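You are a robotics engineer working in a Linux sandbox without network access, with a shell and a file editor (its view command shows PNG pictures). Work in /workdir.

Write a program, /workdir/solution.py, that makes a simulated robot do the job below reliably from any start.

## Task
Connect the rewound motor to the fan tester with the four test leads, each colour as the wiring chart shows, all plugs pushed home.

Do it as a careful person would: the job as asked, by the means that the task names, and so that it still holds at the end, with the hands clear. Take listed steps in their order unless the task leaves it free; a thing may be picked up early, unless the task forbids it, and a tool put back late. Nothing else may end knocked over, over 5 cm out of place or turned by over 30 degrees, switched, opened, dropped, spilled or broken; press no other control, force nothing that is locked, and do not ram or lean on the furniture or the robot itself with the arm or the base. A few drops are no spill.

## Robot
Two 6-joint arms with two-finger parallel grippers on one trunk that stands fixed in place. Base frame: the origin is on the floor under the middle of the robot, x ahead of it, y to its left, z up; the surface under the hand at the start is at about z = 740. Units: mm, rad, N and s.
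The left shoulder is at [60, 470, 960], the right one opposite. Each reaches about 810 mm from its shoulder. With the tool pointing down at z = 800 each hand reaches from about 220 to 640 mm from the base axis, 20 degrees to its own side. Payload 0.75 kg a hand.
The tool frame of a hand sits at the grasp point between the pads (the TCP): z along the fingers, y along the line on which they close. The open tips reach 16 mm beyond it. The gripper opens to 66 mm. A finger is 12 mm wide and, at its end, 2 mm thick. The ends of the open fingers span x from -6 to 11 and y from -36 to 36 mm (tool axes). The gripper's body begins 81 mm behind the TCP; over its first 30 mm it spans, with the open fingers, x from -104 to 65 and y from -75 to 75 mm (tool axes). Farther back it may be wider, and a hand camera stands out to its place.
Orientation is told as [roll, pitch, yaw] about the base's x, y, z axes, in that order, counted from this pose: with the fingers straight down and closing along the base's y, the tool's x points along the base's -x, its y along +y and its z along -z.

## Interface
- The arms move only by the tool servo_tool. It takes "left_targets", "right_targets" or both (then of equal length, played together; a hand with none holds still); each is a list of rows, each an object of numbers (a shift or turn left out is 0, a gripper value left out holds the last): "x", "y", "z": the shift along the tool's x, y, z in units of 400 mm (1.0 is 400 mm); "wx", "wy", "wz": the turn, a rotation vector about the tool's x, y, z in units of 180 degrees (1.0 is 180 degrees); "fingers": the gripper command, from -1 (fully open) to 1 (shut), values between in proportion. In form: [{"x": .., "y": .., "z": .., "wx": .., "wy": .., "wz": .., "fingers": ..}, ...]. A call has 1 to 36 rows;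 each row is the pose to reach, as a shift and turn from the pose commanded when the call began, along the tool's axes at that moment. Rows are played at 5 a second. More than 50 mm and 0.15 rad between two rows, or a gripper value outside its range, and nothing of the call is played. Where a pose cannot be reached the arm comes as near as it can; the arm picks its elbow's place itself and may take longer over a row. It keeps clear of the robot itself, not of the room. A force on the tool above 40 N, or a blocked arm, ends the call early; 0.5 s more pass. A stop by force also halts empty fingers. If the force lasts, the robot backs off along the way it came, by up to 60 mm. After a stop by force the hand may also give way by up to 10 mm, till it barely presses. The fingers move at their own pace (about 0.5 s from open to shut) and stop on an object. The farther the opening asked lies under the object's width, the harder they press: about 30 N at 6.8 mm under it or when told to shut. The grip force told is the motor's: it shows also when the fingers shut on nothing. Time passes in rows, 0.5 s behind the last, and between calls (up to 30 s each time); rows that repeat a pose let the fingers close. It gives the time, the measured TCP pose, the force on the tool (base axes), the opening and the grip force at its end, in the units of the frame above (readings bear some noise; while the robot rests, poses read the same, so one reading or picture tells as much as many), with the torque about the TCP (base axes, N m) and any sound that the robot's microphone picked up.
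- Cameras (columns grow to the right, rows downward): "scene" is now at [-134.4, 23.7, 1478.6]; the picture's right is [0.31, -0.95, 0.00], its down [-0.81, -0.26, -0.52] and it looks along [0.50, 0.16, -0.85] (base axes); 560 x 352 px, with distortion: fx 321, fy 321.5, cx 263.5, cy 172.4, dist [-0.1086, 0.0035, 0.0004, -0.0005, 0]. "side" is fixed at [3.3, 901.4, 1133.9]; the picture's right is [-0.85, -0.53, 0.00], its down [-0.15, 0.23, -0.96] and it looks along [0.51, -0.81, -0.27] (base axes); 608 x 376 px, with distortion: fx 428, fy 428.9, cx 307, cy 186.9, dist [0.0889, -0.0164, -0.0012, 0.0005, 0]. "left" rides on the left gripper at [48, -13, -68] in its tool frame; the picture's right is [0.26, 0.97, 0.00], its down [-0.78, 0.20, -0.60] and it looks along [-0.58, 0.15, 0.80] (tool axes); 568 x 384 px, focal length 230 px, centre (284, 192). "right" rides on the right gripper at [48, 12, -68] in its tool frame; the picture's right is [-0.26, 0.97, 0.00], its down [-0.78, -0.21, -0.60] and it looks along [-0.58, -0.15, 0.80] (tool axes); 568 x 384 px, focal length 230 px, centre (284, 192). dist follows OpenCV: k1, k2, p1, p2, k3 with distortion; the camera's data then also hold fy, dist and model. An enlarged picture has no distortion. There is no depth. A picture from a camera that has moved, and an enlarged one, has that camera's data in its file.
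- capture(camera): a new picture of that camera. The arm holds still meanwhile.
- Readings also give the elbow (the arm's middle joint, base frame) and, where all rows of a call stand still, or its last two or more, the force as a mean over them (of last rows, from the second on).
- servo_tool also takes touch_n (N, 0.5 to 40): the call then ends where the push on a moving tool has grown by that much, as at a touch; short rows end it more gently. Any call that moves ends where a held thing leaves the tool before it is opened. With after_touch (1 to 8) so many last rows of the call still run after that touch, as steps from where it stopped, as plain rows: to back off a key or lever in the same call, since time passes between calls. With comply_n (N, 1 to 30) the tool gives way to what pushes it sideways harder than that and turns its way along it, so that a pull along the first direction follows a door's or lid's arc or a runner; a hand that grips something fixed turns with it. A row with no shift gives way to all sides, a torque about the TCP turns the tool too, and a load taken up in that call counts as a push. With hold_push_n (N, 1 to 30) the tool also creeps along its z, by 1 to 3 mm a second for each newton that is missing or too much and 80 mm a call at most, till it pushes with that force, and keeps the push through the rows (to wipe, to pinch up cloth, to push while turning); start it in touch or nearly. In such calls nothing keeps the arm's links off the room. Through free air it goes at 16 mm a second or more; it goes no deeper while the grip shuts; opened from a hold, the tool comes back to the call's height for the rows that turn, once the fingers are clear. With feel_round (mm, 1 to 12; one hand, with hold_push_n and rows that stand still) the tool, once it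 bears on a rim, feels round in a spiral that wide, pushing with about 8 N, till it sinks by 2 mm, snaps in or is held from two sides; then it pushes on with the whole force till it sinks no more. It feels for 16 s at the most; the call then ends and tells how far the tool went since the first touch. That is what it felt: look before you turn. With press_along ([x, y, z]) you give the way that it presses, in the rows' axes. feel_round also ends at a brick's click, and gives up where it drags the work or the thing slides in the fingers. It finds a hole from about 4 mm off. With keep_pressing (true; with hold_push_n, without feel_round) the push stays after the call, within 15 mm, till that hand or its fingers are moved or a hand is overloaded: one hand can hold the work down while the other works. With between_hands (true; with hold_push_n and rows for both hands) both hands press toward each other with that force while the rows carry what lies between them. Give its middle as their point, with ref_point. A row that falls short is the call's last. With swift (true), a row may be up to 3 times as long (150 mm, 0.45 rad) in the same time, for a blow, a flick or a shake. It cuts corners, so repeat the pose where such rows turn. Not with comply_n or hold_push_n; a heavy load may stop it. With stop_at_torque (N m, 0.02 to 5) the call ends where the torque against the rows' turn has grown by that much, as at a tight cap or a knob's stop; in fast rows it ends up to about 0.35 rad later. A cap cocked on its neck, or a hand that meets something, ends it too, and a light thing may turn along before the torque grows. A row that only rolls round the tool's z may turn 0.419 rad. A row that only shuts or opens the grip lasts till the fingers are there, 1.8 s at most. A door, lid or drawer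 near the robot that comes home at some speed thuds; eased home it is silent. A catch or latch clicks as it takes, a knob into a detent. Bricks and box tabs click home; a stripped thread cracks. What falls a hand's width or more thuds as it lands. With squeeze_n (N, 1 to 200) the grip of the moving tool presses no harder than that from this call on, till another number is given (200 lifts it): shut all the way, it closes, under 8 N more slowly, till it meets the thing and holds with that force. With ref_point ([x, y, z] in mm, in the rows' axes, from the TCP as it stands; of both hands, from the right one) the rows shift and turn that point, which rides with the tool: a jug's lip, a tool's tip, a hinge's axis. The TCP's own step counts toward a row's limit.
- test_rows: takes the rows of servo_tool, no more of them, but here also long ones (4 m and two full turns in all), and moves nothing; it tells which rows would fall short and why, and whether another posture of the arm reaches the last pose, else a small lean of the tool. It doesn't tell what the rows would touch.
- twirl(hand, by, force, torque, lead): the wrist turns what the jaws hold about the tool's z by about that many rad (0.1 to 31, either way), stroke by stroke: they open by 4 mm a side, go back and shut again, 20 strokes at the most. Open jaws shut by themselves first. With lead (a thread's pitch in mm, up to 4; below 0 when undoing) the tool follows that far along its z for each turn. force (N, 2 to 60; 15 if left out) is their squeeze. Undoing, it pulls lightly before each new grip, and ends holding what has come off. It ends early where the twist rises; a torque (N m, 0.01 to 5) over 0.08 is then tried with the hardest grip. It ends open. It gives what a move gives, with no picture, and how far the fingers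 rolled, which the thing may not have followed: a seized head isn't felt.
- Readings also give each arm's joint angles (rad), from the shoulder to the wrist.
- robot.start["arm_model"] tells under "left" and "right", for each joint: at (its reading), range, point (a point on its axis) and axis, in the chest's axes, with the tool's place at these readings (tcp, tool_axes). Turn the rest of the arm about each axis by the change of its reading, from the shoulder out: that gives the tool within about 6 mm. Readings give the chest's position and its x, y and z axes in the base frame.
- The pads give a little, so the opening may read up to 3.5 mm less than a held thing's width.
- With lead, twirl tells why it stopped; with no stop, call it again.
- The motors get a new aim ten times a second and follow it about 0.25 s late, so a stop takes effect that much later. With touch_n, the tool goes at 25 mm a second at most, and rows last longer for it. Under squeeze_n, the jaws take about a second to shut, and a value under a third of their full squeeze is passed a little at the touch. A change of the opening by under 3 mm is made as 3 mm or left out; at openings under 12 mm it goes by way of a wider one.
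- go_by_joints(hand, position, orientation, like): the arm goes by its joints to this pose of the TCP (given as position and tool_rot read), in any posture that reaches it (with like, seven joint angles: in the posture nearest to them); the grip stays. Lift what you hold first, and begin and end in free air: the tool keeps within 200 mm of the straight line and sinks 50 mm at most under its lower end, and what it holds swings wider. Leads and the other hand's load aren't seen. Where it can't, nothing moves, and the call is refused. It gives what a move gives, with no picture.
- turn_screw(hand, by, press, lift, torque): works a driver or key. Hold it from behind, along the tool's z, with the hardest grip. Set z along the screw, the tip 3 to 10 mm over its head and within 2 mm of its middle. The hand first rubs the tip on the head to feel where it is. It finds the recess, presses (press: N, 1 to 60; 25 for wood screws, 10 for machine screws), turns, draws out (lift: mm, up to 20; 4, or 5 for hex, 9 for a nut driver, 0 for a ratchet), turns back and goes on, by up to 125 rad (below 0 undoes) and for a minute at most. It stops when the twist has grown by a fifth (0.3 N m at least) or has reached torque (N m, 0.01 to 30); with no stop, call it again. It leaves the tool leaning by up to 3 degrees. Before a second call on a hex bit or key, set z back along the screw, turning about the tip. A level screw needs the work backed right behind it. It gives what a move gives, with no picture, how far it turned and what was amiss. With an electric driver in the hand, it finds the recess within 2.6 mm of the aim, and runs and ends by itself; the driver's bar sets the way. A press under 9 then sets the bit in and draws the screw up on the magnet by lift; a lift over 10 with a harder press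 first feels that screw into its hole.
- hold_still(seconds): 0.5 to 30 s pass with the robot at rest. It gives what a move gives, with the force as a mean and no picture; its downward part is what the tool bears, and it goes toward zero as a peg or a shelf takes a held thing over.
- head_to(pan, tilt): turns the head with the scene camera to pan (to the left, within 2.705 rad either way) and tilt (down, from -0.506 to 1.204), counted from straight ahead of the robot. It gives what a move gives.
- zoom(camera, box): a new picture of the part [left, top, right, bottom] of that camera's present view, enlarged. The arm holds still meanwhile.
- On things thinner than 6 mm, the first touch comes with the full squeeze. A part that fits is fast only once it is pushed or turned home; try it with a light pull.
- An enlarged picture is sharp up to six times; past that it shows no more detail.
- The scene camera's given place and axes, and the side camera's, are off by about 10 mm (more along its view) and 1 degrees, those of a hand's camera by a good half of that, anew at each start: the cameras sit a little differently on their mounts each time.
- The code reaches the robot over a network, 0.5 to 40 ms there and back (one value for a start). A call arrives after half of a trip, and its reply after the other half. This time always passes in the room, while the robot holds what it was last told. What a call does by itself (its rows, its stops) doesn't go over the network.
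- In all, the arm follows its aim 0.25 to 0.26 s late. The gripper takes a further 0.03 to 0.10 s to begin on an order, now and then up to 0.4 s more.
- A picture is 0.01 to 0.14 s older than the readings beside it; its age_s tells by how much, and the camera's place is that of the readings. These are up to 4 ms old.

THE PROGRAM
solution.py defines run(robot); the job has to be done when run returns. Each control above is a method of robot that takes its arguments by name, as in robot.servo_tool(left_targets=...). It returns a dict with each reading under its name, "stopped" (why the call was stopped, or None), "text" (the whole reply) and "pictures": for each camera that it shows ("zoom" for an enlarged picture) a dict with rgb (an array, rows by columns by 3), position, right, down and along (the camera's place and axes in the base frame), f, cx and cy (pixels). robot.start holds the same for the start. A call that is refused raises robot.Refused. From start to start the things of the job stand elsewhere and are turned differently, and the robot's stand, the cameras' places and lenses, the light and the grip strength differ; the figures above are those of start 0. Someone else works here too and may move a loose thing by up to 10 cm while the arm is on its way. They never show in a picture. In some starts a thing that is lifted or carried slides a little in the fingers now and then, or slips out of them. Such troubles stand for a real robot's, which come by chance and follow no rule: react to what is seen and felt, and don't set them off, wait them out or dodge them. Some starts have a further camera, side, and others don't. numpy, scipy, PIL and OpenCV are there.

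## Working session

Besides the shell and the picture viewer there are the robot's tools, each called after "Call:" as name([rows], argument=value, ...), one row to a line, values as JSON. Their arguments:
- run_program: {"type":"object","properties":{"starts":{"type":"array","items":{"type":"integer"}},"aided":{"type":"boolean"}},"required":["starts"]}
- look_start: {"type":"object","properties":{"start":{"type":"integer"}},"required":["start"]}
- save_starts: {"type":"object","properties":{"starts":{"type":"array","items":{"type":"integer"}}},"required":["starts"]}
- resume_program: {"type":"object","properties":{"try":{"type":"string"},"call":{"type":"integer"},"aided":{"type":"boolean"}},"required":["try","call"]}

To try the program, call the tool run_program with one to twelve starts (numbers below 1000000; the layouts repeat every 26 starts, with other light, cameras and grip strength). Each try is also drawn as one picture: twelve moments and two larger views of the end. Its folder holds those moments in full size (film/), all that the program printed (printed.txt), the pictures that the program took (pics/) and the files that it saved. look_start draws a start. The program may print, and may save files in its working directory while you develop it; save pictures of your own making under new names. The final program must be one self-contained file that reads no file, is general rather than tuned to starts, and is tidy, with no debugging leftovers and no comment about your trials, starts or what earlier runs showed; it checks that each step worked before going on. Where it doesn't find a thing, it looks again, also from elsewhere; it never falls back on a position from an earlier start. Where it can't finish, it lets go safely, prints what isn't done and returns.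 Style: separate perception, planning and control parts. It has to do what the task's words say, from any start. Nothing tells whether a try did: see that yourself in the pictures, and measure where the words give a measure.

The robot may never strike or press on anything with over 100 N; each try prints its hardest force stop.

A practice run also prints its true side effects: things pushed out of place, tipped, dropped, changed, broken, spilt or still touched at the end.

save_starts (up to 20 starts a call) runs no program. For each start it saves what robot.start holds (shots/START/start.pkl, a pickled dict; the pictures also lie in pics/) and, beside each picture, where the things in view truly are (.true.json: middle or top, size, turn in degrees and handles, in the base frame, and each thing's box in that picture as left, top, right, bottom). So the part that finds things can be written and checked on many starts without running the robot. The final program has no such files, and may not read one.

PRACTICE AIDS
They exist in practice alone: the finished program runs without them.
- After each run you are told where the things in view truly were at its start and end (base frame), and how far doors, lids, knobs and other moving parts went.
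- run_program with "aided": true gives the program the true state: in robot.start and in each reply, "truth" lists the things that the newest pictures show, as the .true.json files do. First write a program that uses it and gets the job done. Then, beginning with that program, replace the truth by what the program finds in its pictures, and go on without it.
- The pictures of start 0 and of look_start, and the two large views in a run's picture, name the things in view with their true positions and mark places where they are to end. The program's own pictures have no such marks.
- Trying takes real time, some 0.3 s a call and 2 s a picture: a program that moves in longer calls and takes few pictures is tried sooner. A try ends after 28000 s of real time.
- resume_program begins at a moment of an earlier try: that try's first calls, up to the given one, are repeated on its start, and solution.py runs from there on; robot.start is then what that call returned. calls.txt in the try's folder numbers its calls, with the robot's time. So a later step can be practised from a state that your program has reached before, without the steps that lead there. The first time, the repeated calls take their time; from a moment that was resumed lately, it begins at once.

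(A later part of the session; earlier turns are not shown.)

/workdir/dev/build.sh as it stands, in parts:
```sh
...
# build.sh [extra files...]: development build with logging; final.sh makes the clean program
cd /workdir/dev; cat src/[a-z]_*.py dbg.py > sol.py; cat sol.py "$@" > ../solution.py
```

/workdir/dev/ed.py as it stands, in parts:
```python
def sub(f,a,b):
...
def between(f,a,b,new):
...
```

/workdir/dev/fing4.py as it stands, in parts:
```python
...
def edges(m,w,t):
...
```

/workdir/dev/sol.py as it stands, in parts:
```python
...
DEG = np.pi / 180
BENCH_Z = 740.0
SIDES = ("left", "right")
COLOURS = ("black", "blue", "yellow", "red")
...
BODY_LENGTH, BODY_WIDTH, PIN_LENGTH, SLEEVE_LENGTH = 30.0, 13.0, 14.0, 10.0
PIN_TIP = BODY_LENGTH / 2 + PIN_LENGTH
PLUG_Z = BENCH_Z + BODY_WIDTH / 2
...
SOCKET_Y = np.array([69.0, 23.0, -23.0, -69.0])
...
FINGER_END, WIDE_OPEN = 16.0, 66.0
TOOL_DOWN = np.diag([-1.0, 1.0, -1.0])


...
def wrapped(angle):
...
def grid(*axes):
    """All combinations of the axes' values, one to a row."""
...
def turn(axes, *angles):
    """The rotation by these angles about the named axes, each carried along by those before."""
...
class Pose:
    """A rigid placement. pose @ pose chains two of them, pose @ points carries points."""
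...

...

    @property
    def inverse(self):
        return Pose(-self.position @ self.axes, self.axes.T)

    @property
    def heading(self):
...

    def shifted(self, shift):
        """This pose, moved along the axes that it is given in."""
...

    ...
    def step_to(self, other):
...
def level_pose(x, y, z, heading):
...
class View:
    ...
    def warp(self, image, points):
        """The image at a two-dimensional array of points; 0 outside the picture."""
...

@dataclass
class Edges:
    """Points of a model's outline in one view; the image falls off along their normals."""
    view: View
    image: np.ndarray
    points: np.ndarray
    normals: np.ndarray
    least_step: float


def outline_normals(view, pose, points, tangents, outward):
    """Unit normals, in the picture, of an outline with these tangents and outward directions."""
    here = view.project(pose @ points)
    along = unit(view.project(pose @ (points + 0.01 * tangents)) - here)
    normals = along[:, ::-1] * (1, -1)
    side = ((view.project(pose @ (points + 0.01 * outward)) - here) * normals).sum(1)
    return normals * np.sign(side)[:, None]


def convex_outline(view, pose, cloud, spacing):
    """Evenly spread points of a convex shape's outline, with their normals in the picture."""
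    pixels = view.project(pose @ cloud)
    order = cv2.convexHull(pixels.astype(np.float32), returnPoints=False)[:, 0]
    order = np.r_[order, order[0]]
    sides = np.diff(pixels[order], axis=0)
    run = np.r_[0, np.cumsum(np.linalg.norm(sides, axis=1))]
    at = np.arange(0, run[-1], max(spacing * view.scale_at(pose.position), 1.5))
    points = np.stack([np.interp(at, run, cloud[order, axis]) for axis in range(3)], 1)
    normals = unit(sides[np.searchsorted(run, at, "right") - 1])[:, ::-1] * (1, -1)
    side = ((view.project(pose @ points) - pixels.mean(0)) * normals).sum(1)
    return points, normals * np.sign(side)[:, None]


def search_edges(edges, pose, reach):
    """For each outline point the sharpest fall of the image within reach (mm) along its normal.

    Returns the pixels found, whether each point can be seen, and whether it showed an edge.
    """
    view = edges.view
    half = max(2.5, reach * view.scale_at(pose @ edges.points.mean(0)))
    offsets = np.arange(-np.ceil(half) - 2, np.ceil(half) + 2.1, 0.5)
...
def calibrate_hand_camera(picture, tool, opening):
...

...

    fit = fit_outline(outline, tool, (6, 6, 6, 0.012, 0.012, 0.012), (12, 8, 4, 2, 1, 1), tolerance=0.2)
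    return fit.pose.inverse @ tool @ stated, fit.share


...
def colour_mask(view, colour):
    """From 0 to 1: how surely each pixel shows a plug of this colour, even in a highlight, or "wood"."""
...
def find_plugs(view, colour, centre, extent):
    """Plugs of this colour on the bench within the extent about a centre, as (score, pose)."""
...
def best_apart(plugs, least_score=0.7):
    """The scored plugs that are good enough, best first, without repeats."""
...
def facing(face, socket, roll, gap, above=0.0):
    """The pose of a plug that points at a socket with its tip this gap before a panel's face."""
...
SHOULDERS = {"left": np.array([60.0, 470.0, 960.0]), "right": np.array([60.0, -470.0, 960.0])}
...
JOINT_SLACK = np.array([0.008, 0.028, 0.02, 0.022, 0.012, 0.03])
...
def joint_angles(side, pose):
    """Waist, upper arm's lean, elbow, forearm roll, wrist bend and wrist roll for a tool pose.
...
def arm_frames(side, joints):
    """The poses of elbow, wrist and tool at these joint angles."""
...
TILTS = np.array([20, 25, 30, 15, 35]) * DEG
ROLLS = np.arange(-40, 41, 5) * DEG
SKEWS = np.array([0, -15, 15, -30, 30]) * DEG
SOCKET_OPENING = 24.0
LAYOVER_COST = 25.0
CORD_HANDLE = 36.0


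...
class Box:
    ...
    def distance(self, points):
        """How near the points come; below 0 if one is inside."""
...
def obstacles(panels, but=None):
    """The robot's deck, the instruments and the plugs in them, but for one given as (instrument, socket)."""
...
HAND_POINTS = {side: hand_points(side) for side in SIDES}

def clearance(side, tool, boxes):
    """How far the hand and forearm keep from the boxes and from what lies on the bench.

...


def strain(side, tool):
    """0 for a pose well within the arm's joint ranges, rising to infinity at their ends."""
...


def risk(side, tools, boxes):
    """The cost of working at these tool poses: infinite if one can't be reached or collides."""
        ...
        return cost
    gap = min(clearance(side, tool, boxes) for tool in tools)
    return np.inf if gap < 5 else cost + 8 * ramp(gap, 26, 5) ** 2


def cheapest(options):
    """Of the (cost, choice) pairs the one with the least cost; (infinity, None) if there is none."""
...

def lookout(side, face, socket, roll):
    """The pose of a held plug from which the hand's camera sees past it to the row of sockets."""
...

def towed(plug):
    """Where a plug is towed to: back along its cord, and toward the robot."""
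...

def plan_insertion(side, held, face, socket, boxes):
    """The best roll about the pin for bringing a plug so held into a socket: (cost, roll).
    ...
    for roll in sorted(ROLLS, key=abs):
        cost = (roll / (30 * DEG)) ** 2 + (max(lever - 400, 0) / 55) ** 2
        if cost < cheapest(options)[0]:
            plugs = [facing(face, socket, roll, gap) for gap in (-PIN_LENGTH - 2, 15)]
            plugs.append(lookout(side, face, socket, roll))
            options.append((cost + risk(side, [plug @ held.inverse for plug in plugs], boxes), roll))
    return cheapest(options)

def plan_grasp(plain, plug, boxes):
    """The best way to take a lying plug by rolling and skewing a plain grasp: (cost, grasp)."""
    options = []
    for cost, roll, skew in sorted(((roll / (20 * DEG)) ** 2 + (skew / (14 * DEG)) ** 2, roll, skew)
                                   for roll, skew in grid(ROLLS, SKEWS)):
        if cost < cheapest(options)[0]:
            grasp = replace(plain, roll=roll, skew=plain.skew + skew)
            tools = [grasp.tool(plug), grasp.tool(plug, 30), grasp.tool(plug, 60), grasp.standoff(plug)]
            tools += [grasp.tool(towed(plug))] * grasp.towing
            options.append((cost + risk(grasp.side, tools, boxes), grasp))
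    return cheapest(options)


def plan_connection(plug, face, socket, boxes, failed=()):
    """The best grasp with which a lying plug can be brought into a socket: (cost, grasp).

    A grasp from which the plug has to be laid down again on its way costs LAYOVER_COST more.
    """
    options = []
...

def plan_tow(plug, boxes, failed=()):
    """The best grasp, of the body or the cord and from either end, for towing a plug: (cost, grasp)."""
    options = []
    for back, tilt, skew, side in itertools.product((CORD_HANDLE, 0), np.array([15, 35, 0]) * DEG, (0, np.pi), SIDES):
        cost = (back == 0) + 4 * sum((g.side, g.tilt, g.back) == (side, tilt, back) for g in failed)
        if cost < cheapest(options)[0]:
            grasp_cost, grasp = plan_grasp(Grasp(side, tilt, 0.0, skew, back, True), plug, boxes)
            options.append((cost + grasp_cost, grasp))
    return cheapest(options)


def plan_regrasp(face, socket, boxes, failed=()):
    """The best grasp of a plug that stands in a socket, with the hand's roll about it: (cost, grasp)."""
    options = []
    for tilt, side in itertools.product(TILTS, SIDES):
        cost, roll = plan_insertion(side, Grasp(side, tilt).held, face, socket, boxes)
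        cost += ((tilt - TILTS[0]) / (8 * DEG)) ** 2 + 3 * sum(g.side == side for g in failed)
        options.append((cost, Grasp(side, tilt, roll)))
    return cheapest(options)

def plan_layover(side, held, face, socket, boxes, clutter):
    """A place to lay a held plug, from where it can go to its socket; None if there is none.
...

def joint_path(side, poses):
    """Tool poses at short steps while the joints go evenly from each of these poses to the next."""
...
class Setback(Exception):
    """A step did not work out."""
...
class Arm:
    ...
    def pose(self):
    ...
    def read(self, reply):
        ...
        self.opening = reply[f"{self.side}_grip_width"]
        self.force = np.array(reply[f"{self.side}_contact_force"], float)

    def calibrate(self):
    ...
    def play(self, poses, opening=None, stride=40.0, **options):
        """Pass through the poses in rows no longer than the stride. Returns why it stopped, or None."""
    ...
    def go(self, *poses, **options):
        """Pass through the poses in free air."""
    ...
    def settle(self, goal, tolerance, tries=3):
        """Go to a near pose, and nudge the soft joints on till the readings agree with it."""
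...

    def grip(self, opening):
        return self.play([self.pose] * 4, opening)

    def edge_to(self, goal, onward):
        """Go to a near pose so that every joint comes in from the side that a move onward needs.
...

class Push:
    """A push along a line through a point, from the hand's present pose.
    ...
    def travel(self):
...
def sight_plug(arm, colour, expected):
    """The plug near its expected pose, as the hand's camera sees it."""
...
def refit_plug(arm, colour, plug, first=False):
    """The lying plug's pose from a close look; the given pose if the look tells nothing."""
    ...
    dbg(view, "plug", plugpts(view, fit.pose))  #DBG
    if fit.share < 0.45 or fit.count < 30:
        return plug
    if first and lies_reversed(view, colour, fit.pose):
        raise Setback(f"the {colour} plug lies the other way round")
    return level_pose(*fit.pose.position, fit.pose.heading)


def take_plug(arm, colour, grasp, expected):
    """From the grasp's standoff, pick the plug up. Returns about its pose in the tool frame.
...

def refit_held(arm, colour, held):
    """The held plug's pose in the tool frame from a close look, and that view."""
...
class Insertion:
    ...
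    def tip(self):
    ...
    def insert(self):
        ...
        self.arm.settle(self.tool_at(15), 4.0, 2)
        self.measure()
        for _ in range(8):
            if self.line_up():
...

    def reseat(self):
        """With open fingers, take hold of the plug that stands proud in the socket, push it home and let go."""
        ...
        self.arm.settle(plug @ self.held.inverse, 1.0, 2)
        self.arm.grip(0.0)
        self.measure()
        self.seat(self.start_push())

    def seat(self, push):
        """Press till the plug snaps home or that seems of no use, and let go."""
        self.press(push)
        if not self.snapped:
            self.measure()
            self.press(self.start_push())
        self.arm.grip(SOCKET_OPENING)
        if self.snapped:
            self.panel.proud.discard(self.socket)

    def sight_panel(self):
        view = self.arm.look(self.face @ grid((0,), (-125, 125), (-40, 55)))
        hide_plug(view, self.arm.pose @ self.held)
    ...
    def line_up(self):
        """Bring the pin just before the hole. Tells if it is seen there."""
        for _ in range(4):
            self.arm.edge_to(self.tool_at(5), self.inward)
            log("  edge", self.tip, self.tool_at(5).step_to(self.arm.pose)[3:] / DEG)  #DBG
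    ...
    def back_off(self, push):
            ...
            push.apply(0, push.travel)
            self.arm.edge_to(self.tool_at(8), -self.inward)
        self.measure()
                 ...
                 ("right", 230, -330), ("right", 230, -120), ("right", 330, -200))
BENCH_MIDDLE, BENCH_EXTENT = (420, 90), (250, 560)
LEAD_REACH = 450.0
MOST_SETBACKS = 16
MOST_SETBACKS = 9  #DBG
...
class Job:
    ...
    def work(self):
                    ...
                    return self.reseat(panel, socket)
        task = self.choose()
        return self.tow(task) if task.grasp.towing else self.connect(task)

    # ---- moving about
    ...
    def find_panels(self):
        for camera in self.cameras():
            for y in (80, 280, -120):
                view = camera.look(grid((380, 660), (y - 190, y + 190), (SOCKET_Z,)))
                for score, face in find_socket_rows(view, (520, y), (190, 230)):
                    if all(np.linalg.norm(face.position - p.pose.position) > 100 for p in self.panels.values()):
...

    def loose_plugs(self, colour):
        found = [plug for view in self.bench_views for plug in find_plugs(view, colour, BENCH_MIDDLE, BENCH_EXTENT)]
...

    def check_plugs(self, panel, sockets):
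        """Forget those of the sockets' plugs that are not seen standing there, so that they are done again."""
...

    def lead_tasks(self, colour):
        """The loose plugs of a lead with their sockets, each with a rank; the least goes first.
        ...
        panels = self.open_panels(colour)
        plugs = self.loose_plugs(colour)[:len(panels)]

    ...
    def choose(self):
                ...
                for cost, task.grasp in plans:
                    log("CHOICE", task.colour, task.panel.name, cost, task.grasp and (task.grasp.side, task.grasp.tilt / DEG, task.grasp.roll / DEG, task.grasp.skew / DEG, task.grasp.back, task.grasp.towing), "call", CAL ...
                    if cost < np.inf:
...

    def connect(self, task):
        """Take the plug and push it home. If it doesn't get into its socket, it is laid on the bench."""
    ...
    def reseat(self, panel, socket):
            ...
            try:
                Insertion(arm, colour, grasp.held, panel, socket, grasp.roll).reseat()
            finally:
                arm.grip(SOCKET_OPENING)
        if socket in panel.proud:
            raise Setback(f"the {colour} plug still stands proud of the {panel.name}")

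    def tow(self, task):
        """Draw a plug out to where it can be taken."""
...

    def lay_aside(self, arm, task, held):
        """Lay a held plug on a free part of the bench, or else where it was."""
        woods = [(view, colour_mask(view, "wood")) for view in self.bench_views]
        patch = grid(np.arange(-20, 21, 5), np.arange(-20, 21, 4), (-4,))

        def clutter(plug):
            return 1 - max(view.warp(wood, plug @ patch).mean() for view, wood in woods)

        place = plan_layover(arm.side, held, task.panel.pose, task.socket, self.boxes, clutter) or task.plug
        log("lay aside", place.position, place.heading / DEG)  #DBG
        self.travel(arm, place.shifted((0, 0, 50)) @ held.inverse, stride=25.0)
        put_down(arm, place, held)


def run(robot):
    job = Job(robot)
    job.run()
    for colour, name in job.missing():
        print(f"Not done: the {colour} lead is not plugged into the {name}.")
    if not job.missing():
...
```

```bash
cd /workdir/dev; cat > /tmp/e4.py <<'EOF'
import sys; sys.path.insert(0,'/workdir/dev')
from ed import *
sub('src/a_head.py','''    def shifted(self, shift):''','''    @property
    def level(self):
        return level_pose(*self.position, self.heading)

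    def shifted(self, shift):''')
P='src/i_plan.py'
sub(P,'''LAYOVER_COST = 25.0
CORD_HANDLE = 36.0
''','''WRIGGLE = 12 * DEG  # a plug is rolled so far to each side while it is pushed home
LAYOVER_COST = 25.0
PIN_HANDLE = 24.5
''')
between(P,'def clearance','def strain','''def clearance(side, tool, boxes, doubt=0.0):
    """How far the hand and forearm keep from the boxes and from what lies on the bench.

    The fingers, which the camera guides, count as farther off than they are, and the rest as
    nearer by the doubt.
    """
    elbow, wrist, _ = arm_frames(side, joint_angles(side, tool))
    forearm = np.linspace(wrist.position, elbow.position, 12)
    fingers, body = (tool @ points for points in HAND_POINTS[side])
    gaps = [(box.distance(fingers) + 6, box.distance(body) - doubt, box.distance(forearm) - 35) for box in boxes]
    return min(body[:, 2].min() - BENCH_Z - 6, np.min(gaps))


''')
sub(P,'def risk(side, tools, boxes):','def risk(side, tools, boxes, doubt=0.0):')
sub(P,'gap = min(clearance(side, tool, boxes) for tool in tools)','gap = min(clearance(side, tool, boxes, doubt) for tool in tools)')
between(P,'@dataclass\nclass Grasp','def lookout','''@dataclass
class Grasp:
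    """How a hand takes a lying plug: leaning back over the cable (tilt), aside (roll), and askew.

    The fingertips come down this far ahead of the body's middle. A grasp that is towing serves
    only to draw the plug out of a tight place, by its body or by its pin.
    """
    side: str
    tilt: float
    roll: float = 0.0
    skew: float = 0.0
    ahead: float = 0.0
    towing: bool = False

    @property
    def by_pin(self):
        return self.ahead > BODY_LENGTH / 2

    @property
    def opening(self):
        return (17.0 if self.by_pin else 23.0) + 16 * abs(np.sin(self.skew)) + 7 * abs(np.sin(self.roll))

    @property
    def squared(self):
        """This grasp once the fingers have closed and squared the plug up."""
        return replace(self, roll=self.roll * self.by_pin, skew=np.pi * round(self.skew / np.pi))

    @property
    def held(self):
        """The held plug's pose in the tool frame."""
        return self.squared.tool(Pose()).inverse

    def tool(self, plug, above=0.0):
        """The tool's pose with the open fingers astride the plug, or this far above that."""
        aside, rise = 3 * np.sin(self.roll) * np.cos(self.skew), self.opening / 2 * abs(np.sin(self.roll))
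        lean = turn("zxy", self.skew, self.roll, -self.tilt) @ TOOL_DOWN
        return plug.level @ Pose((self.ahead - 1, aside, above - 3 + rise), lean) @ Pose((0, 0, -FINGER_END))

    def standoff(self, plug):
        """The tool's pose for a first look at the plug."""
        return self.tool(plug, 15.0) @ Pose((0, 0, -110))


def plug_roll(plug):
    """How far the plug's uppermost face is rolled out of the level."""
    return wrapped(4 * np.arctan2(plug.axes[2, 1], plug.axes[2, 2])) / 4


''')
between(P,'def towed','def plan_insertion','')
sub(P,'''(max(lever - 400, 0) / 55) ** 2''','''(max(lever - 430, 0) / 55) ** 2''')
sub(P,'''            plugs = [facing(face, socket, roll, gap) for gap in (-PIN_LENGTH - 2, 15)]
            plugs.append(lookout(side, face, socket, roll))
''','''            plugs = [facing(face, socket, roll + swing, -PIN_LENGTH - 2) for swing in (-WRIGGLE, WRIGGLE)]
            plugs += [facing(face, socket, roll, 15), lookout(side, face, socket, roll)]
''')
between(P,'def plan_grasp','def plan_connection','''def plan_grasp(plain, plug, boxes):
    """The best way to take a lying plug by rolling and skewing a plain grasp: (cost, grasp).

    Fingers that are rolled too far from the body's faces would close on its edges.
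    """
    rolls, skews = grid(ROLLS, SKEWS).T
    awry = 0 * rolls if plain.by_pin else np.abs(rolls * np.cos(plain.skew) - plug_roll(plug))
    costs = (awry / (14 * DEG)) ** 2 + (rolls / (28 * DEG)) ** 2 + (skews / (14 * DEG)) ** 2
    options = []
    for cost, roll, skew in sorted(zip(np.where(awry < 21 * DEG, costs, np.inf), rolls, skews)):
        if cost < cheapest(options)[0]:
            grasp = replace(plain, roll=roll, skew=plain.skew + skew)
            tools = [grasp.tool(plug), grasp.tool(plug, 30), grasp.tool(plug, 60), grasp.standoff(plug)]
            options.append((cost + risk(grasp.side, tools, boxes, doubt=11.0), grasp))
    return cheapest(options)


''')
between(P,'def plan_tow','def plan_regrasp','''def plan_tow(plug, boxes, failed=()):
    """The best grasp, of the body or the pin and from either end, for towing a plug: (cost, grasp).

    Fingers at the pin lean away from the body.
    """
    ways = [(0, tilt, skew) for tilt in (15, 35, 0) for skew in (0, 180)]
    ways += [(PIN_HANDLE, 15, 180), (PIN_HANDLE, -15, 0), (PIN_HANDLE, 30, 180), (PIN_HANDLE, -30, 0)]
    options = []
    for (ahead, tilt, skew), side in itertools.product(ways, SIDES):
        plain = Grasp(side, tilt * DEG, 0.0, skew * DEG, ahead, towing=True)
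        cost = 2 * plain.by_pin + sum(2 * (g.ahead == ahead) + 3 * ((g.side, g.tilt) == (side, plain.tilt)) for g in failed)
        if cost < cheapest(options)[0]:
            grasp_cost, grasp = plan_grasp(plain, plug, boxes)
            options.append((cost + grasp_cost, grasp))
    return cheapest(options)


''')
between(P,'def plan_layover','def joint_path','''def plan_layover(side, tool, held, face, socket, boxes, clutter):
    """A place to lay a held plug, from where it can go to its socket; None if there is none.

    clutter(plug) tells from 0 to 1 how much already lies about a place.
    """
    near, present = facing(face, socket, 0.0, 110.0).position, (tool @ held).heading
    headings = (present, *np.array((0, -45, 45, -90, 90)) * DEG)
    places = [level_pose(x, y, PLUG_Z, heading)
              for x, y, heading in grid(np.arange(270, 460, 20), np.arange(-250, 451, 20), headings)]
    places.sort(key=lambda plug: np.linalg.norm(plug.position - near) + 1200 * clutter(plug)
                + 70 * abs(wrapped(plug.heading - present)))
    for plug in places:
        tools = [plug.shifted((0, 0, above)) @ held.inverse for above in (0, 50)]
        if risk(side, tools, boxes, doubt=15.0) < 2 and plan_connection(plug, face, socket, boxes)[0] < 10:
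            return plug
    return None


''')
M='src/m_arm.py'
sub(M,'''        self.force = np.array(reply[f"{self.side}_contact_force"], float)
''','''        self.holding = self.opening > 1.0 and reply[f"{self.side}_grip_force"] > 5
        self.force = np.array(reply[f"{self.side}_contact_force"], float)  #DBG
''')
between(M,'    def edge_to','class Push','''    def edge_to(self, goal, onward, point, tolerance, tries=4):
        """Go to a near pose so that every joint comes in from the side that a move onward needs.

        The joints' friction then holds them all back alike each time, and they go on without slack.
        It is done again till a point of the tool is on its line onward within the tolerance.
        """
        joints = joint_angles(self.side, goal @ self.twist.inverse)
        lead = wrapped(joint_angles(self.side, goal.shifted(4 * onward) @ self.twist.inverse) - joints)
        run_up = lead + np.where(lead < 0, -1, 1) * JOINT_SLACK
        for _ in range(tries):
            self.go(*[arm_frames(self.side, joints - part * run_up)[2] @ self.twist for part in (1, 1, 0.5, 0.15, 0)])
            log("  edge", self.pose @ point - goal @ point, goal.step_to(self.pose)[3:] / DEG)  #DBG
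            if np.linalg.norm(np.cross(self.pose @ point - goal @ point, onward)) < tolerance:
                break


''')
S='src/p_skills.py'
sub(S,'''    if fit.share < 0.45 or fit.count < 30:
        return plug
''','''    if fit.share < 0.55 or fit.count < 30:
        return plug
''')
sub(S,'''    return level_pose(*fit.pose.position, fit.pose.heading)
''','''    return fit.pose
''')
between(S,'def take_plug','def refit_held','''def get_astride(arm, colour, grasp, plug):
    """From above, lower the open fingers to both sides of the plug. Returns how they stand to it.

    Where they land on something, such as another lead, they try a little farther along.
    """
    for shift, touch in ((0, 4), (-7, 6), (6, 6), (0, 10)):
        trial = replace(grasp, ahead=grasp.ahead + shift * (0.3 if grasp.by_pin else 1))
        arm.settle(trial.tool(plug, 28), 3.0, 2)
        plug = refit_plug(arm, colour, plug)
        arm.edge_to(trial.tool(plug, 17), DOWN, FINGERTIPS, 1.5, 3)
        arm.play([arm.pose.shifted(28 * DOWN)], stride=4.0, touch_n=touch)
        plug = refit_plug(arm, colour, plug)
        along, aside, above = (arm.pose @ FINGERTIPS - trial.tool(plug) @ FINGERTIPS) @ plug.level.axes
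        log("astride", along, aside, above, arm.force)  #DBG
        if abs(along) < (3.5 if grasp.by_pin else 6) and abs(aside) < 6 and above < 4:
            return trial.held @ Pose((-along, 0, -above))
        arm.go(arm.pose.shifted((0, 0, 28)), stride=10.0)
    raise Setback(f"the fingers did not get astride the {colour} plug")


def take_plug(arm, colour, grasp, expected, boxes):
    """From the grasp's standoff, pick the plug up. Returns about its pose in the tool frame.

    A rolled hand bears on the bench and shuts by steps, so that its upper finger sinks beside the plug.
    """
    plug = sight_plug(arm, colour, expected)
    arm.settle(grasp.tool(plug, 55), 4.0, 2)
    plug = refit_plug(arm, colour, plug, first=True)
    if abs(plug_roll(plug)) > 15 * DEG and not grasp.by_pin:
        cost, suited = plan_grasp(grasp.squared, plug, boxes)
        log("ROLLED", plug_roll(plug) / DEG, cost, suited and suited.roll / DEG)  #DBG
        if cost < np.inf:
            grasp = suited
            arm.go(grasp.tool(plug, 55), opening=grasp.opening)
            plug = refit_plug(arm, colour, plug, first=True)
    held = get_astride(arm, colour, grasp, plug)
    sink = min(1 + 30 * abs(np.sin(grasp.roll)) + 8 * grasp.by_pin, 20)
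    if sink > 5:
        arm.play([arm.pose.shifted(sink * DOWN)], stride=6.0)
        for narrowing in (4, 8):
            arm.grip(max(grasp.opening - narrowing, 13), rows=2)
    arm.grip(0.0)
    log("width", arm.opening, arm.force)  #DBG
    if not arm.holding or arm.opening > BODY_WIDTH + 6:
        arm.grip(grasp.opening)
        raise Setback(f"the fingers did not close on the {colour} plug alone")
    lifted = arm.pose.shifted((0, 0, 25 + sink))
    arm.go(lifted, lifted.shifted((0, 0, 45) - 25 * plug.level.axes[:, 0]), stride=15.0)
    return held


def let_go(arm):
    """Lower what the hand holds till it touches, and open the fingers."""
    if arm.holding:
        arm.play([arm.pose.shifted((arm.pose.position[2] - BENCH_Z + 10) * DOWN)], stride=4.0, touch_n=4)
    if arm.opening < SOCKET_OPENING - 3:
        arm.grip(SOCKET_OPENING)


''')
sub(M,'''    def grip(self, opening):
        return self.play([self.pose] * 4, opening)''','''    def grip(self, opening, rows=4):
        return self.play([self.pose] * rows, opening)''')
between(S,'''        for _ in range(4):
            self.arm.edge_to(self.tool_at(5)''','''        self.measure()
        return np.linalg.norm(self.tip[1:]) < 1.0''','''        self.arm.edge_to(self.tool_at(5), self.inward, self.held @ (PIN_TIP, 0, 0), 0.6)
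''')
sub(S,'self.arm.edge_to(self.tool_at(8), -self.inward)','self.arm.edge_to(self.tool_at(8), -self.inward, FINGERTIPS, np.inf)')
sub('src/a_head.py','''TOOL_DOWN = np.diag([-1.0, 1.0, -1.0])
''','''FINGERTIPS, DOWN = np.array([0, 0, FINGER_END]), np.array([0.0, 0.0, -1.0])
TOOL_DOWN = np.diag([-1.0, 1.0, -1.0])
''')
J='src/t_job.py'
sub(J,'''        task = self.choose()
        return self.tow(task) if task.grasp.towing else self.connect(task)
''','''        return self.carry_out(self.choose())
''')
between(J,'    def connect(self, task):','    def reseat(self','''    def carry_out(self, task):
        """Take the plug and push it home. If it doesn't get into its socket, it is laid on the bench."""
        arm, held = self.take_turn(task.grasp.side), task.grasp.held
        try:
            self.travel(arm, task.grasp.standoff(task.plug), opening=task.grasp.opening)
            held = take_plug(arm, task.colour, task.grasp, task.plug, self.boxes)
            if not task.grasp.towing:
                held, _ = refit_held(arm, task.colour, held)
                self.connect(arm, task, held)
        except Setback as setback:  #DBG
            log("TROUBLE", setback, "call", CALLS[0])  #DBG
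            raise  #DBG
        finally:
            if task.socket not in task.panel.plugs:
                self.failed.append(task)
                self.lay_aside(arm, task, held)

    def connect(self, arm, task, held):
        if (held.inverse @ FINGERTIPS)[2] > BODY_WIDTH / 2 - 3.5:
            raise Setback(f"the {task.colour} plug is held by too little of it")
        self.track_panel(task.panel)
        cost, roll = plan_insertion(arm.side, held, task.panel.pose, task.socket, self.boxes)
        log("insertion", cost, roll / DEG)  #DBG
        if cost >= LAYOVER_COST:
            raise Setback(f"the {task.colour} plug has to be taken anew to reach its socket")
        self.travel(arm, lookout(arm.side, task.panel.pose, task.socket, roll) @ held.inverse, stride=25.0)
        Insertion(arm, task.colour, held, task.panel, task.socket, roll).insert()

''')
sub(J,'''            try:
                Insertion(arm, colour, grasp.held, panel, socket, grasp.roll).reseat()
            finally:
                arm.grip(SOCKET_OPENING)
''','''            Insertion(arm, colour, grasp.held, panel, socket, grasp.roll).reseat()
''')
between(J,'    def tow(self, task):','def run(robot)','''    def lay_aside(self, arm, task, held):
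        """Lay the plug, if the hand holds it, on a free part of the bench or else where it was."""
        woods = [(view, colour_mask(view, "wood")) for view in self.bench_views]
        patch = grid(np.arange(-28, 29, 4), np.arange(-24, 25, 3), (-4,))

        def clutter(plug):
            return 1 - max(view.warp(wood, plug @ patch).mean() for view, wood in woods)

        try:
            if arm.holding:
                place = plan_layover(arm.side, arm.pose, held, task.panel.pose, task.socket, self.boxes, clutter)
                log("lay aside", place and (place.position, place.heading / DEG))  #DBG
                self.travel(arm, (place or task.plug).shifted((0, 0, 50)) @ held.inverse, stride=25.0)
                arm.settle((place or task.plug).shifted((0, 0, 25)) @ held.inverse, 3.0)
        finally:
            let_go(arm)


''')
sub(J,'task.grasp.back','task.grasp.ahead')
sub(J,'BENCH_MIDDLE, BENCH_EXTENT = (420, 90), (250, 560)','BENCH_MIDDLE, BENCH_EXTENT = (410, 90), (260, 540)')
between(J,'    def loose_plugs','    def check_plugs','''    def loose_plugs(self, colour, least_score):
        found = [plug for view in self.bench_views for plug in find_plugs(view, colour, BENCH_MIDDLE, BENCH_EXTENT)]
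        log("lying", colour, [(s, p.position[:2], p.heading / DEG) for s, p in best_apart(found, 0.8)])  #DBG
        return [plug for score, plug in best_apart(found, least_score)
                if len(self.failed_grasps(colour, plug)) < (5 if score > SURE_SCORE else 1)]

''')
sub(J,'''LEAD_REACH = 450.0
''','''SURE_SCORE, DOUBTFUL_SCORE = 1.08, 0.86
LEAD_REACH = 450.0
''')
sub(J,'def lead_tasks(self, colour):','def lead_tasks(self, colour, least_score):')
sub(J,'self.loose_plugs(colour)[','self.loose_plugs(colour, least_score)[')
sub(J,'''        for camera in self.cameras():
            self.survey_bench(camera)
            ranked = [entry for colour in COLOURS if self.open_panels(colour) for entry in self.lead_tasks(colour)]
''','''        for least_score, camera in ((s, camera) for s in (SURE_SCORE, DOUBTFUL_SCORE) for camera in self.cameras()):
            self.survey_bench(camera)
            ranked = [entry for colour in COLOURS if self.open_panels(colour)
                      for entry in self.lead_tasks(colour, least_score)]
''')
sub(S,'''        self.arm.grip(0.0)
        self.measure()
        self.seat(self.start_push())

    def seat(self, push):
        """Press till the plug snaps home or that seems of no use, and let go."""
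        self.press(push)
        if not self.snapped:
            self.measure()
            self.press(self.start_push())
        self.arm.grip(SOCKET_OPENING)
        if self.snapped:
            self.panel.proud.discard(self.socket)
''','''        self.arm.grip(0.0)
        self.seat()

    def seat(self, push=None):
        """Go on with a push or begin one, till the plug snaps home or that seems of no use, and let go."""
        try:
            if push:
                self.press(push)
            if not self.snapped:
                self.measure()
                self.press(self.start_push())
        finally:
            self.arm.grip(SOCKET_OPENING)
            if self.snapped:
                self.panel.proud.discard(self.socket)
''')
EOF
python3 /tmp/e4.py; ./build.sh; cat > t6.py <<'EOF'
import sys; sys.path.insert(0,'/workdir')
from t4 import *
from sol import _print
for s in range(int(sys.argv[1]),int(sys.argv[2])):
    P,L=layout(s); t0=time.time(); o=[]
    if len(P)<2: continue
    for c in ('blue','red','black','yellow'):
        for n,k in zip(('motor','tester'),W[c]):
            pl=[p for p in L[c] if (p.position[1]>100)==(n=='motor')]
            if n not in P or not pl: o.append('?'); continue
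            B=obstacles(P.values())
            cost,g=plan_connection(pl[0],P[n].pose,k,B)
            if cost==np.inf:
                cost,g=plan_tow(pl[0],B)
                o.append(f'TOW{c[:3]}{pl[0].position[:2]}h{pl[0].heading/DEG:.0f}'+(f'[{g.side[0]}{cost:.0f} t{g.tilt/DEG:.0f} r{g.roll/DEG:.0f} s{g.skew/DEG:.0f} a{g.ahead:.0f}]' if cost<np.inf else 'NONE')); P[n].plugs[k]=c; continue
            ic,roll=plan_insertion(g.side,g.held,P[n].pose,k,B)
            P[n].plugs[k]=c
            o.append(f'{g.side[0]}{cost:.1f}'+(f'[t{g.tilt/DEG:.0f} r{g.roll/DEG:.0f} s{g.skew/DEG:.0f} i{roll/DEG:.0f}/{ic:.0f}]' if cost>5 else ''))
    _print(s,*o,f'{time.time()-t0:.0f}s')
EOF
(python3 t6.py 0 10 > /tmp/a.txt & python3 t6.py 10 20 > /tmp/b.txt; wait); cat /tmp/a.txt /tmp/b.txt
```

```text
0 l8.2[t15 r-20 s-15 i0/3] l15.5[t35 r15 s15 i5/2] l2.2 r10.2[t25 r0 s0 i25/10] l2.1 l5.8[t30 r0 s0 i10/4] l2.3 l23.1[t25 r20 s30 i-5/7] 7s
1 l4.9 r5.1[t25 r10 s15 i0/3] l2.4 r2.8 l2.1 l4.1 l25.0[t20 r0 s0 i0/inf] r3.1 4s
2 l7.0[t15 r-15 s-15 i0/3] r16.8[t35 r20 s30 i10/2] l2.2 r2.6 l2.2 l2.7 l4.2 r3.0 5s
3 l11.9[t20 r-20 s-30 i0/2] r12.0[t35 r10 s15 i10/5] l2.1 r2.5 l2.1 r37.0[t30 r20 s30 i0/inf] l2.3 r4.2 4s
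5 l2.1 r7.8[t25 r20 s15 i0/2] l2.4 r2.9 l2.4 r4.0 l2.3 r3.4 4s
7 l3.5 r4.1 l2.4 r3.0 l5.8[t20 r20 s15 i5/2] r5.7[t30 r0 s0 i5/4] l2.1 r9.3[t25 r-20 s-15 i0/2] 6s
8 l4.9 r14.4[t30 r0 s15 i10/12] l2.1 r8.2[t25 r20 s15 i5/2] l2.1 l16.3[t35 r10 s0 i5/2] l7.5[t30 r10 s15 i-10/4] r8.5[t25 r-15 s-15 i0/5] 6s
9 l4.3 r13.4[t25 r20 s30 i0/2] l2.1 r3.9 l2.2 r2.7 l9.1[t15 r20 s15 i0/3] r6.8[t25 r-20 s-15 i0/2] 6s
10 l7.0[t15 r-15 s-15 i-5/3] TOWblu[ 539. -209.]h-76[r1 t35 r0 s180 a0] l4.0 r2.5 l2.1 l17.2[t35 r20 s0 i-5/2] l3.5 r4.9 6s
11 l6.1[t20 r-20 s-15 i5/2] r10.3[t30 r10 s0 i10/8] l2.3 r2.5 l2.2 l9.8[t30 r15 s0 i-5/2] l2.3 r5.7[t30 r-10 s0 i5/2] 5s
12 l10.9[t20 r-20 s-15 i-10/4] TOWblu[ 471. -241.]h-85[r1 t35 r0 s180 a0] l2.1 r6.3[t25 r15 s15 i0/3] l2.3 r3.8 l16.3[t35 r0 s0 i-30/11] r2.6 6s
13 l9.6[t15 r-20 s-15 i0/3] r16.8[t35 r20 s30 i10/2] l2.1 r2.9 l2.1 r14.8[t30 r10 s15 i10/11] l2.1 r2.6 4s
14 l2.8 r4.5 l2.2 r2.8 l2.1 r10.3[t35 r0 s0 i10/4] l4.2 r4.2 5s
15 l3.4 r16.9[t35 r20 s30 i10/3] l2.1 r3.7 l2.3 l9.5[t35 r0 s0 i-5/2] l2.1 r3.3 5s
16 l3.0 r11.4[t35 r0 s0 i10/6] l10.1[t20 r-20 s-30 i5/2] r3.8 l2.1 r30.3[t20 r20 s15 i0/inf] l4.0 r8.1[t30 r-10 s-15 i5/3] 7s
18 l9.8[t20 r-20 s-15 i0/2] r11.5[t25 r20 s30 i0/3] l3.6 r2.6 l2.1 r5.3[t30 r0 s0 i5/4] l6.9[t15 r0 s0 i-20/6] r2.6 5s
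19 l5.5[t20 r-15 s-15 i-10/3] r25.3[t20 r5 s0 i0/inf] l2.1 r5.8[t20 r10 s15 i20/4] l2.1 l7.7[t25 r20 s0 i-10/2] l10.4[t20 r0 s0 i-25/10] r21.8[t30 r15 s30 i10/9] 3s
```

```bash
cd /workdir/dev; cat > t8.py <<'EOF'
from t4 import *
from sol import _print
def lever(side,face,k):
    return abs((face.inverse@SHOULDERS[side])[1]-SOCKET_Y[k])
for s in range(int(sys.argv[1]),int(sys.argv[2])):
    P,L=layout(s); o=[]
    if len(P)<2: continue
    for p in P.values(): p.plugs=dict(enumerate(COLOURS))
    for n,ks in (('motor',(0,1,2,3)),('tester',(0,1,2,3))):
        for k in ks:
            e=''; B=obstacles(P.values(),(n,k))
            for side in SIDES:
                c,t=min((plan_insertion(side,Grasp(side,t).held,P[n].pose,k,B)[0]+((t-TILTS[0])/(8*DEG))**2,t) for t in TILTS)
                if c<np.inf: e+=f'{side[0]}{lever(side,P[n].pose,k):.0f}/{c:.0f} '
            o.append(f'{n[0]}{k}:{e:16s}')
    _print(f'{s:2d}',*o)
EOF
sed -i '1i import sys' t8.py; (python3 t8.py 0 10 > /tmp/a.txt & python3 t8.py 10 20 > /tmp/b.txt; wait); cat /tmp/a.txt /tmp/b.txt
```

```text
 0 m0:l180/2           m1:l226/2           m2:l272/2           m3:l318/2           t0:l217/6           t1:l263/3           t2:l309/4 r603/23   t3:l355/7 r557/10  
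 1 m0:l317/2           m1:l363/2           m2:l409/4           m3:                 t0:l441/3 r499/8    t1:l487/7 r453/3    t2:l533/15 r407/3   t3:r361/3          
 2 m0:l167/2           m1:l213/2           m2:l259/2           m3:l305/2           t0:l446/3 r494/11   t1:l492/8 r448/5    t2:r402/3           t3:r356/3          
 3 m0:l293/2           m1:l339/2           m2:l385/2           m3:l431/2           t0:l391/12          t1:r494/9           t2:r448/4           t3:r402/2          
 5 m0:l244/2           m1:l290/2           m2:l336/2 r600/26   m3:l382/2 r554/12   t0:r439/4           t1:r393/3           t2:r347/3           t3:r301/3          
 7 m0:l283/2           m1:l329/2 r611/26   m2:l375/2 r565/16   m3:l421/2 r519/7    t0:l414/5 r502/5    t1:l460/9 r456/3    t2:r410/3           t3:r364/3          
 8 m0:l281/2           m1:l327/2           m2:l373/2           m3:l419/5           t0:l313/2           t1:l359/4 r553/13   t2:l405/7 r507/6    t3:l451/12 r461/3  
 9 m0:l268/2           m1:l314/2           m2:l360/2 r580/22   m3:l406/2 r534/12   t0:l500/6 r439/3    t1:l546/17 r393/3   t2:r347/3           t3:r301/3          
10 m0:l258/2           m1:l304/2           m2:l350/2           m3:l396/4           t0:l448/3           t1:l494/8 r444/7    t2:r398/4           t3:r352/2          
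11 m0:l145/2           m1:l191/2           m2:l237/2           m3:l283/2           t0:l410/4           t1:l456/7 r483/8    t2:r437/4           t3:r391/2          
12 m0:l359/2           m1:l405/2           m2:l451/4           m3:l497/14          t0:l496/4 r443/4    t1:l542/14 r397/3   t2:r351/3           t3:r305/3          
13 m0:l204/2           m1:l250/2           m2:l296/2           m3:l342/2           t0:l425/3 r510/10   t1:l471/11 r464/5   t2:r418/3           t3:r372/3          
14 m0:l180/2           m1:l226/2           m2:l272/2           m3:l318/4           t0:l481/3 r449/8    t1:l527/11 r403/4   t2:r357/3           t3:r311/3          
15 m0:l170/2           m1:l216/2           m2:l262/2           m3:l308/2           t0:l400/3 r531/11   t1:l446/7 r485/5    t2:r439/3           t3:r393/3          
16 m0:l172/2           m1:l218/2           m2:l264/2           m3:l310/2           t0:l389/3           t1:l435/6 r503/10   t2:l481/13 r457/4   t3:r411/2          
18 m0:l300/2           m1:l346/2           m2:l392/2           m3:l438/7           t0:l499/5 r440/5    t1:l545/17 r394/3   t2:r348/3           t3:r302/3          
19 m0:l275/2           m1:l321/2           m2:l367/4           m3:l413/10          t0:l431/3           t1:l477/7           t2:r412/8           t3:r366/3          
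```

```bash
cd /workdir/dev; cat > t15.py <<'EOF'
from t4 import *
from sol import _print
for s,n,k,side in ((1,'motor',3,'left'),(12,'motor',3,'left'),(19,'motor',3,'left'),(3,'tester',0,'left')):
    P,L=layout(s)
    for p in P.values(): p.plugs=dict(enumerate(COLOURS))
    B=obstacles(P.values(),(n,k)); _print(s,[(p.pose.position,round(p.pose.heading/DEG)) for p in P.values()])
    for t in (20,30):
        held=Grasp(side,t*DEG).held
        _print(t,*[f'{r}:{clearance(side,facing(P[n].pose,k,r*DEG,-16)@held.inverse,B):.0f}/{strain(side,facing(P[n].pose,k,r*DEG,-16)@held.inverse):.1f}' for r in range(-55,41,5)])
        _print('   lookout',*[f'{r}:{risk(side,[lookout(side,P[n].pose,k,r*DEG)@held.inverse],B):.1f}' for r in range(-40,41,10)])
EOF
python3 t15.py
```

```text
1 [(array([468., -47., 788.]), -1), (array([488., 185., 788.]), 15)]
20 -55:-16/inf -50:-13/inf -45:-4/inf -40:4/inf -35:7/inf -30:11/2.5 -25:13/0.7 -20:11/0.0 -15:3/0.0 -10:-1/0.0 -5:-7/0.0 0:-11/0.0 5:-16/0.0 10:-24/0.0 15:-28/0.2 20:-37/1.0 25:-43/4.8 30:-52/inf 35:-55/inf 40:-56/inf
   lookout -40:inf -30:0.4 -20:0.0 -10:0.0 0:0.0 10:0.0 20:0.0 30:0.0 40:inf
30 -55:-1/inf -50:4/inf -45:6/inf -40:6/inf -35:8/inf -30:11/1.9 -25:13/0.8 -20:10/0.1 -15:2/0.0 -10:-1/0.0 -5:-4/0.0 0:-8/0.0 5:-15/0.0 10:-20/0.0 15:-26/0.0 20:-34/0.3 25:-35/1.0 30:-37/3.1 35:-38/inf 40:-38/inf
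   lookout -40:4.0 -30:0.4 -20:0.0 -10:0.0 0:0.0 10:0.0 20:0.0 30:0.0 40:0.2
12 [(array([489., 148., 788.]), 16), (array([474., -81., 788.]), 2)]
20 -55:-16/inf -50:-13/inf -45:-4/inf -40:4/inf -35:7/inf -30:11/1.3 -25:13/0.1 -20:7/0.0 -15:3/0.0 -10:-1/0.0 -5:-7/0.0 0:-13/0.0 5:-16/0.2 10:-24/1.0 15:-29/inf 20:-37/inf 25:-43/inf 30:-52/inf 35:-56/inf 40:-57/inf
   lookout -40:inf -30:0.1 -20:0.0 -10:0.0 0:0.0 10:0.0 20:0.2 30:inf 40:inf
30 -55:-1/inf -50:4/inf -45:6/inf -40:6/3.8 -35:8/1.9 -30:11/0.9 -25:13/0.1 -20:7/0.0 -15:2/0.0 -10:-3/0.0 -5:-6/0.0 0:-8/0.0 5:-15/0.0 10:-21/0.4 15:-26/1.2 20:-34/5.0 25:-36/inf 30:-37/inf 35:-38/inf 40:-39/inf
   lookout -40:1.2 -30:0.0 -20:0.0 -10:0.0 0:0.0 10:0.0 20:0.0 30:1.7 40:inf
19 [(array([548., 252., 788.]), 16), (array([557.,  19., 788.]), 6)]
20 -55:-16/0.6 -50:-13/0.1 -45:-4/0.6 -40:4/1.7 -35:7/2.2 -30:11/1.5 -25:13/0.5 -20:14/0.0 -15:9/0.0 -10:3/0.0 -5:-3/0.0 0:-5/0.0 5:-12/0.0 10:-19/0.0 15:-24/0.2 20:-33/0.9 25:-34/3.7 30:-34/inf 35:-35/inf 40:-35/inf
   lookout -40:1.7 -30:0.3 -20:0.0 -10:0.0 0:0.0 10:0.0 20:0.0 30:0.0 40:1.2
30 -55:-1/inf -50:4/inf -45:6/inf -40:6/inf -35:8/inf -30:11/inf -25:13/2.1 -20:15/0.6 -15:10/0.0 -10:5/0.0 -5:2/0.0 0:-2/0.0 5:-9/0.0 10:-12/0.0 15:-14/0.0 20:-15/0.2 25:-16/0.7 30:-16/1.7 35:-18/inf 40:-21/inf
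   lookout -40:inf -30:1.7 -20:0.0 -10:0.0 0:0.0 10:0.0 20:0.0 30:0.0 40:0.0
3 [(array([524., 162., 788.]), 7), (array([560., -65., 788.]), -8)]
20 -55:-31/0.4 -50:-21/0.3 -45:-15/0.2 -40:-14/0.2 -35:-14/0.3 -30:-13/0.3 -25:-11/0.5 -20:-10/0.9 -15:-4/2.4 -10:4/inf -5:10/inf 0:13/inf 5:13/inf 10:11/inf 15:7/inf 20:3/inf 25:-1/inf 30:-7/inf 35:-11/inf 40:-20/inf
   lookout -40:0.0 -30:0.0 -20:0.0 -10:0.0 0:0.0 10:inf 20:inf 30:inf 40:inf
30 -55:-25/0.1 -50:-16/0.4 -45:-14/0.9 -40:-14/1.1 -35:-5/0.8 -30:-0/0.3 -25:6/0.1 -20:8/0.2 -15:9/0.3 -10:11/0.7 -5:16/1.5 0:16/4.3 5:16/inf 10:16/inf 15:16/inf 20:14/inf 25:7/inf 30:1/inf 35:-2/inf 40:-10/inf
   lookout -40:1.0 -30:0.2 -20:0.0 -10:0.0 0:0.0 10:0.0 20:1.5 30:inf 40:inf
```

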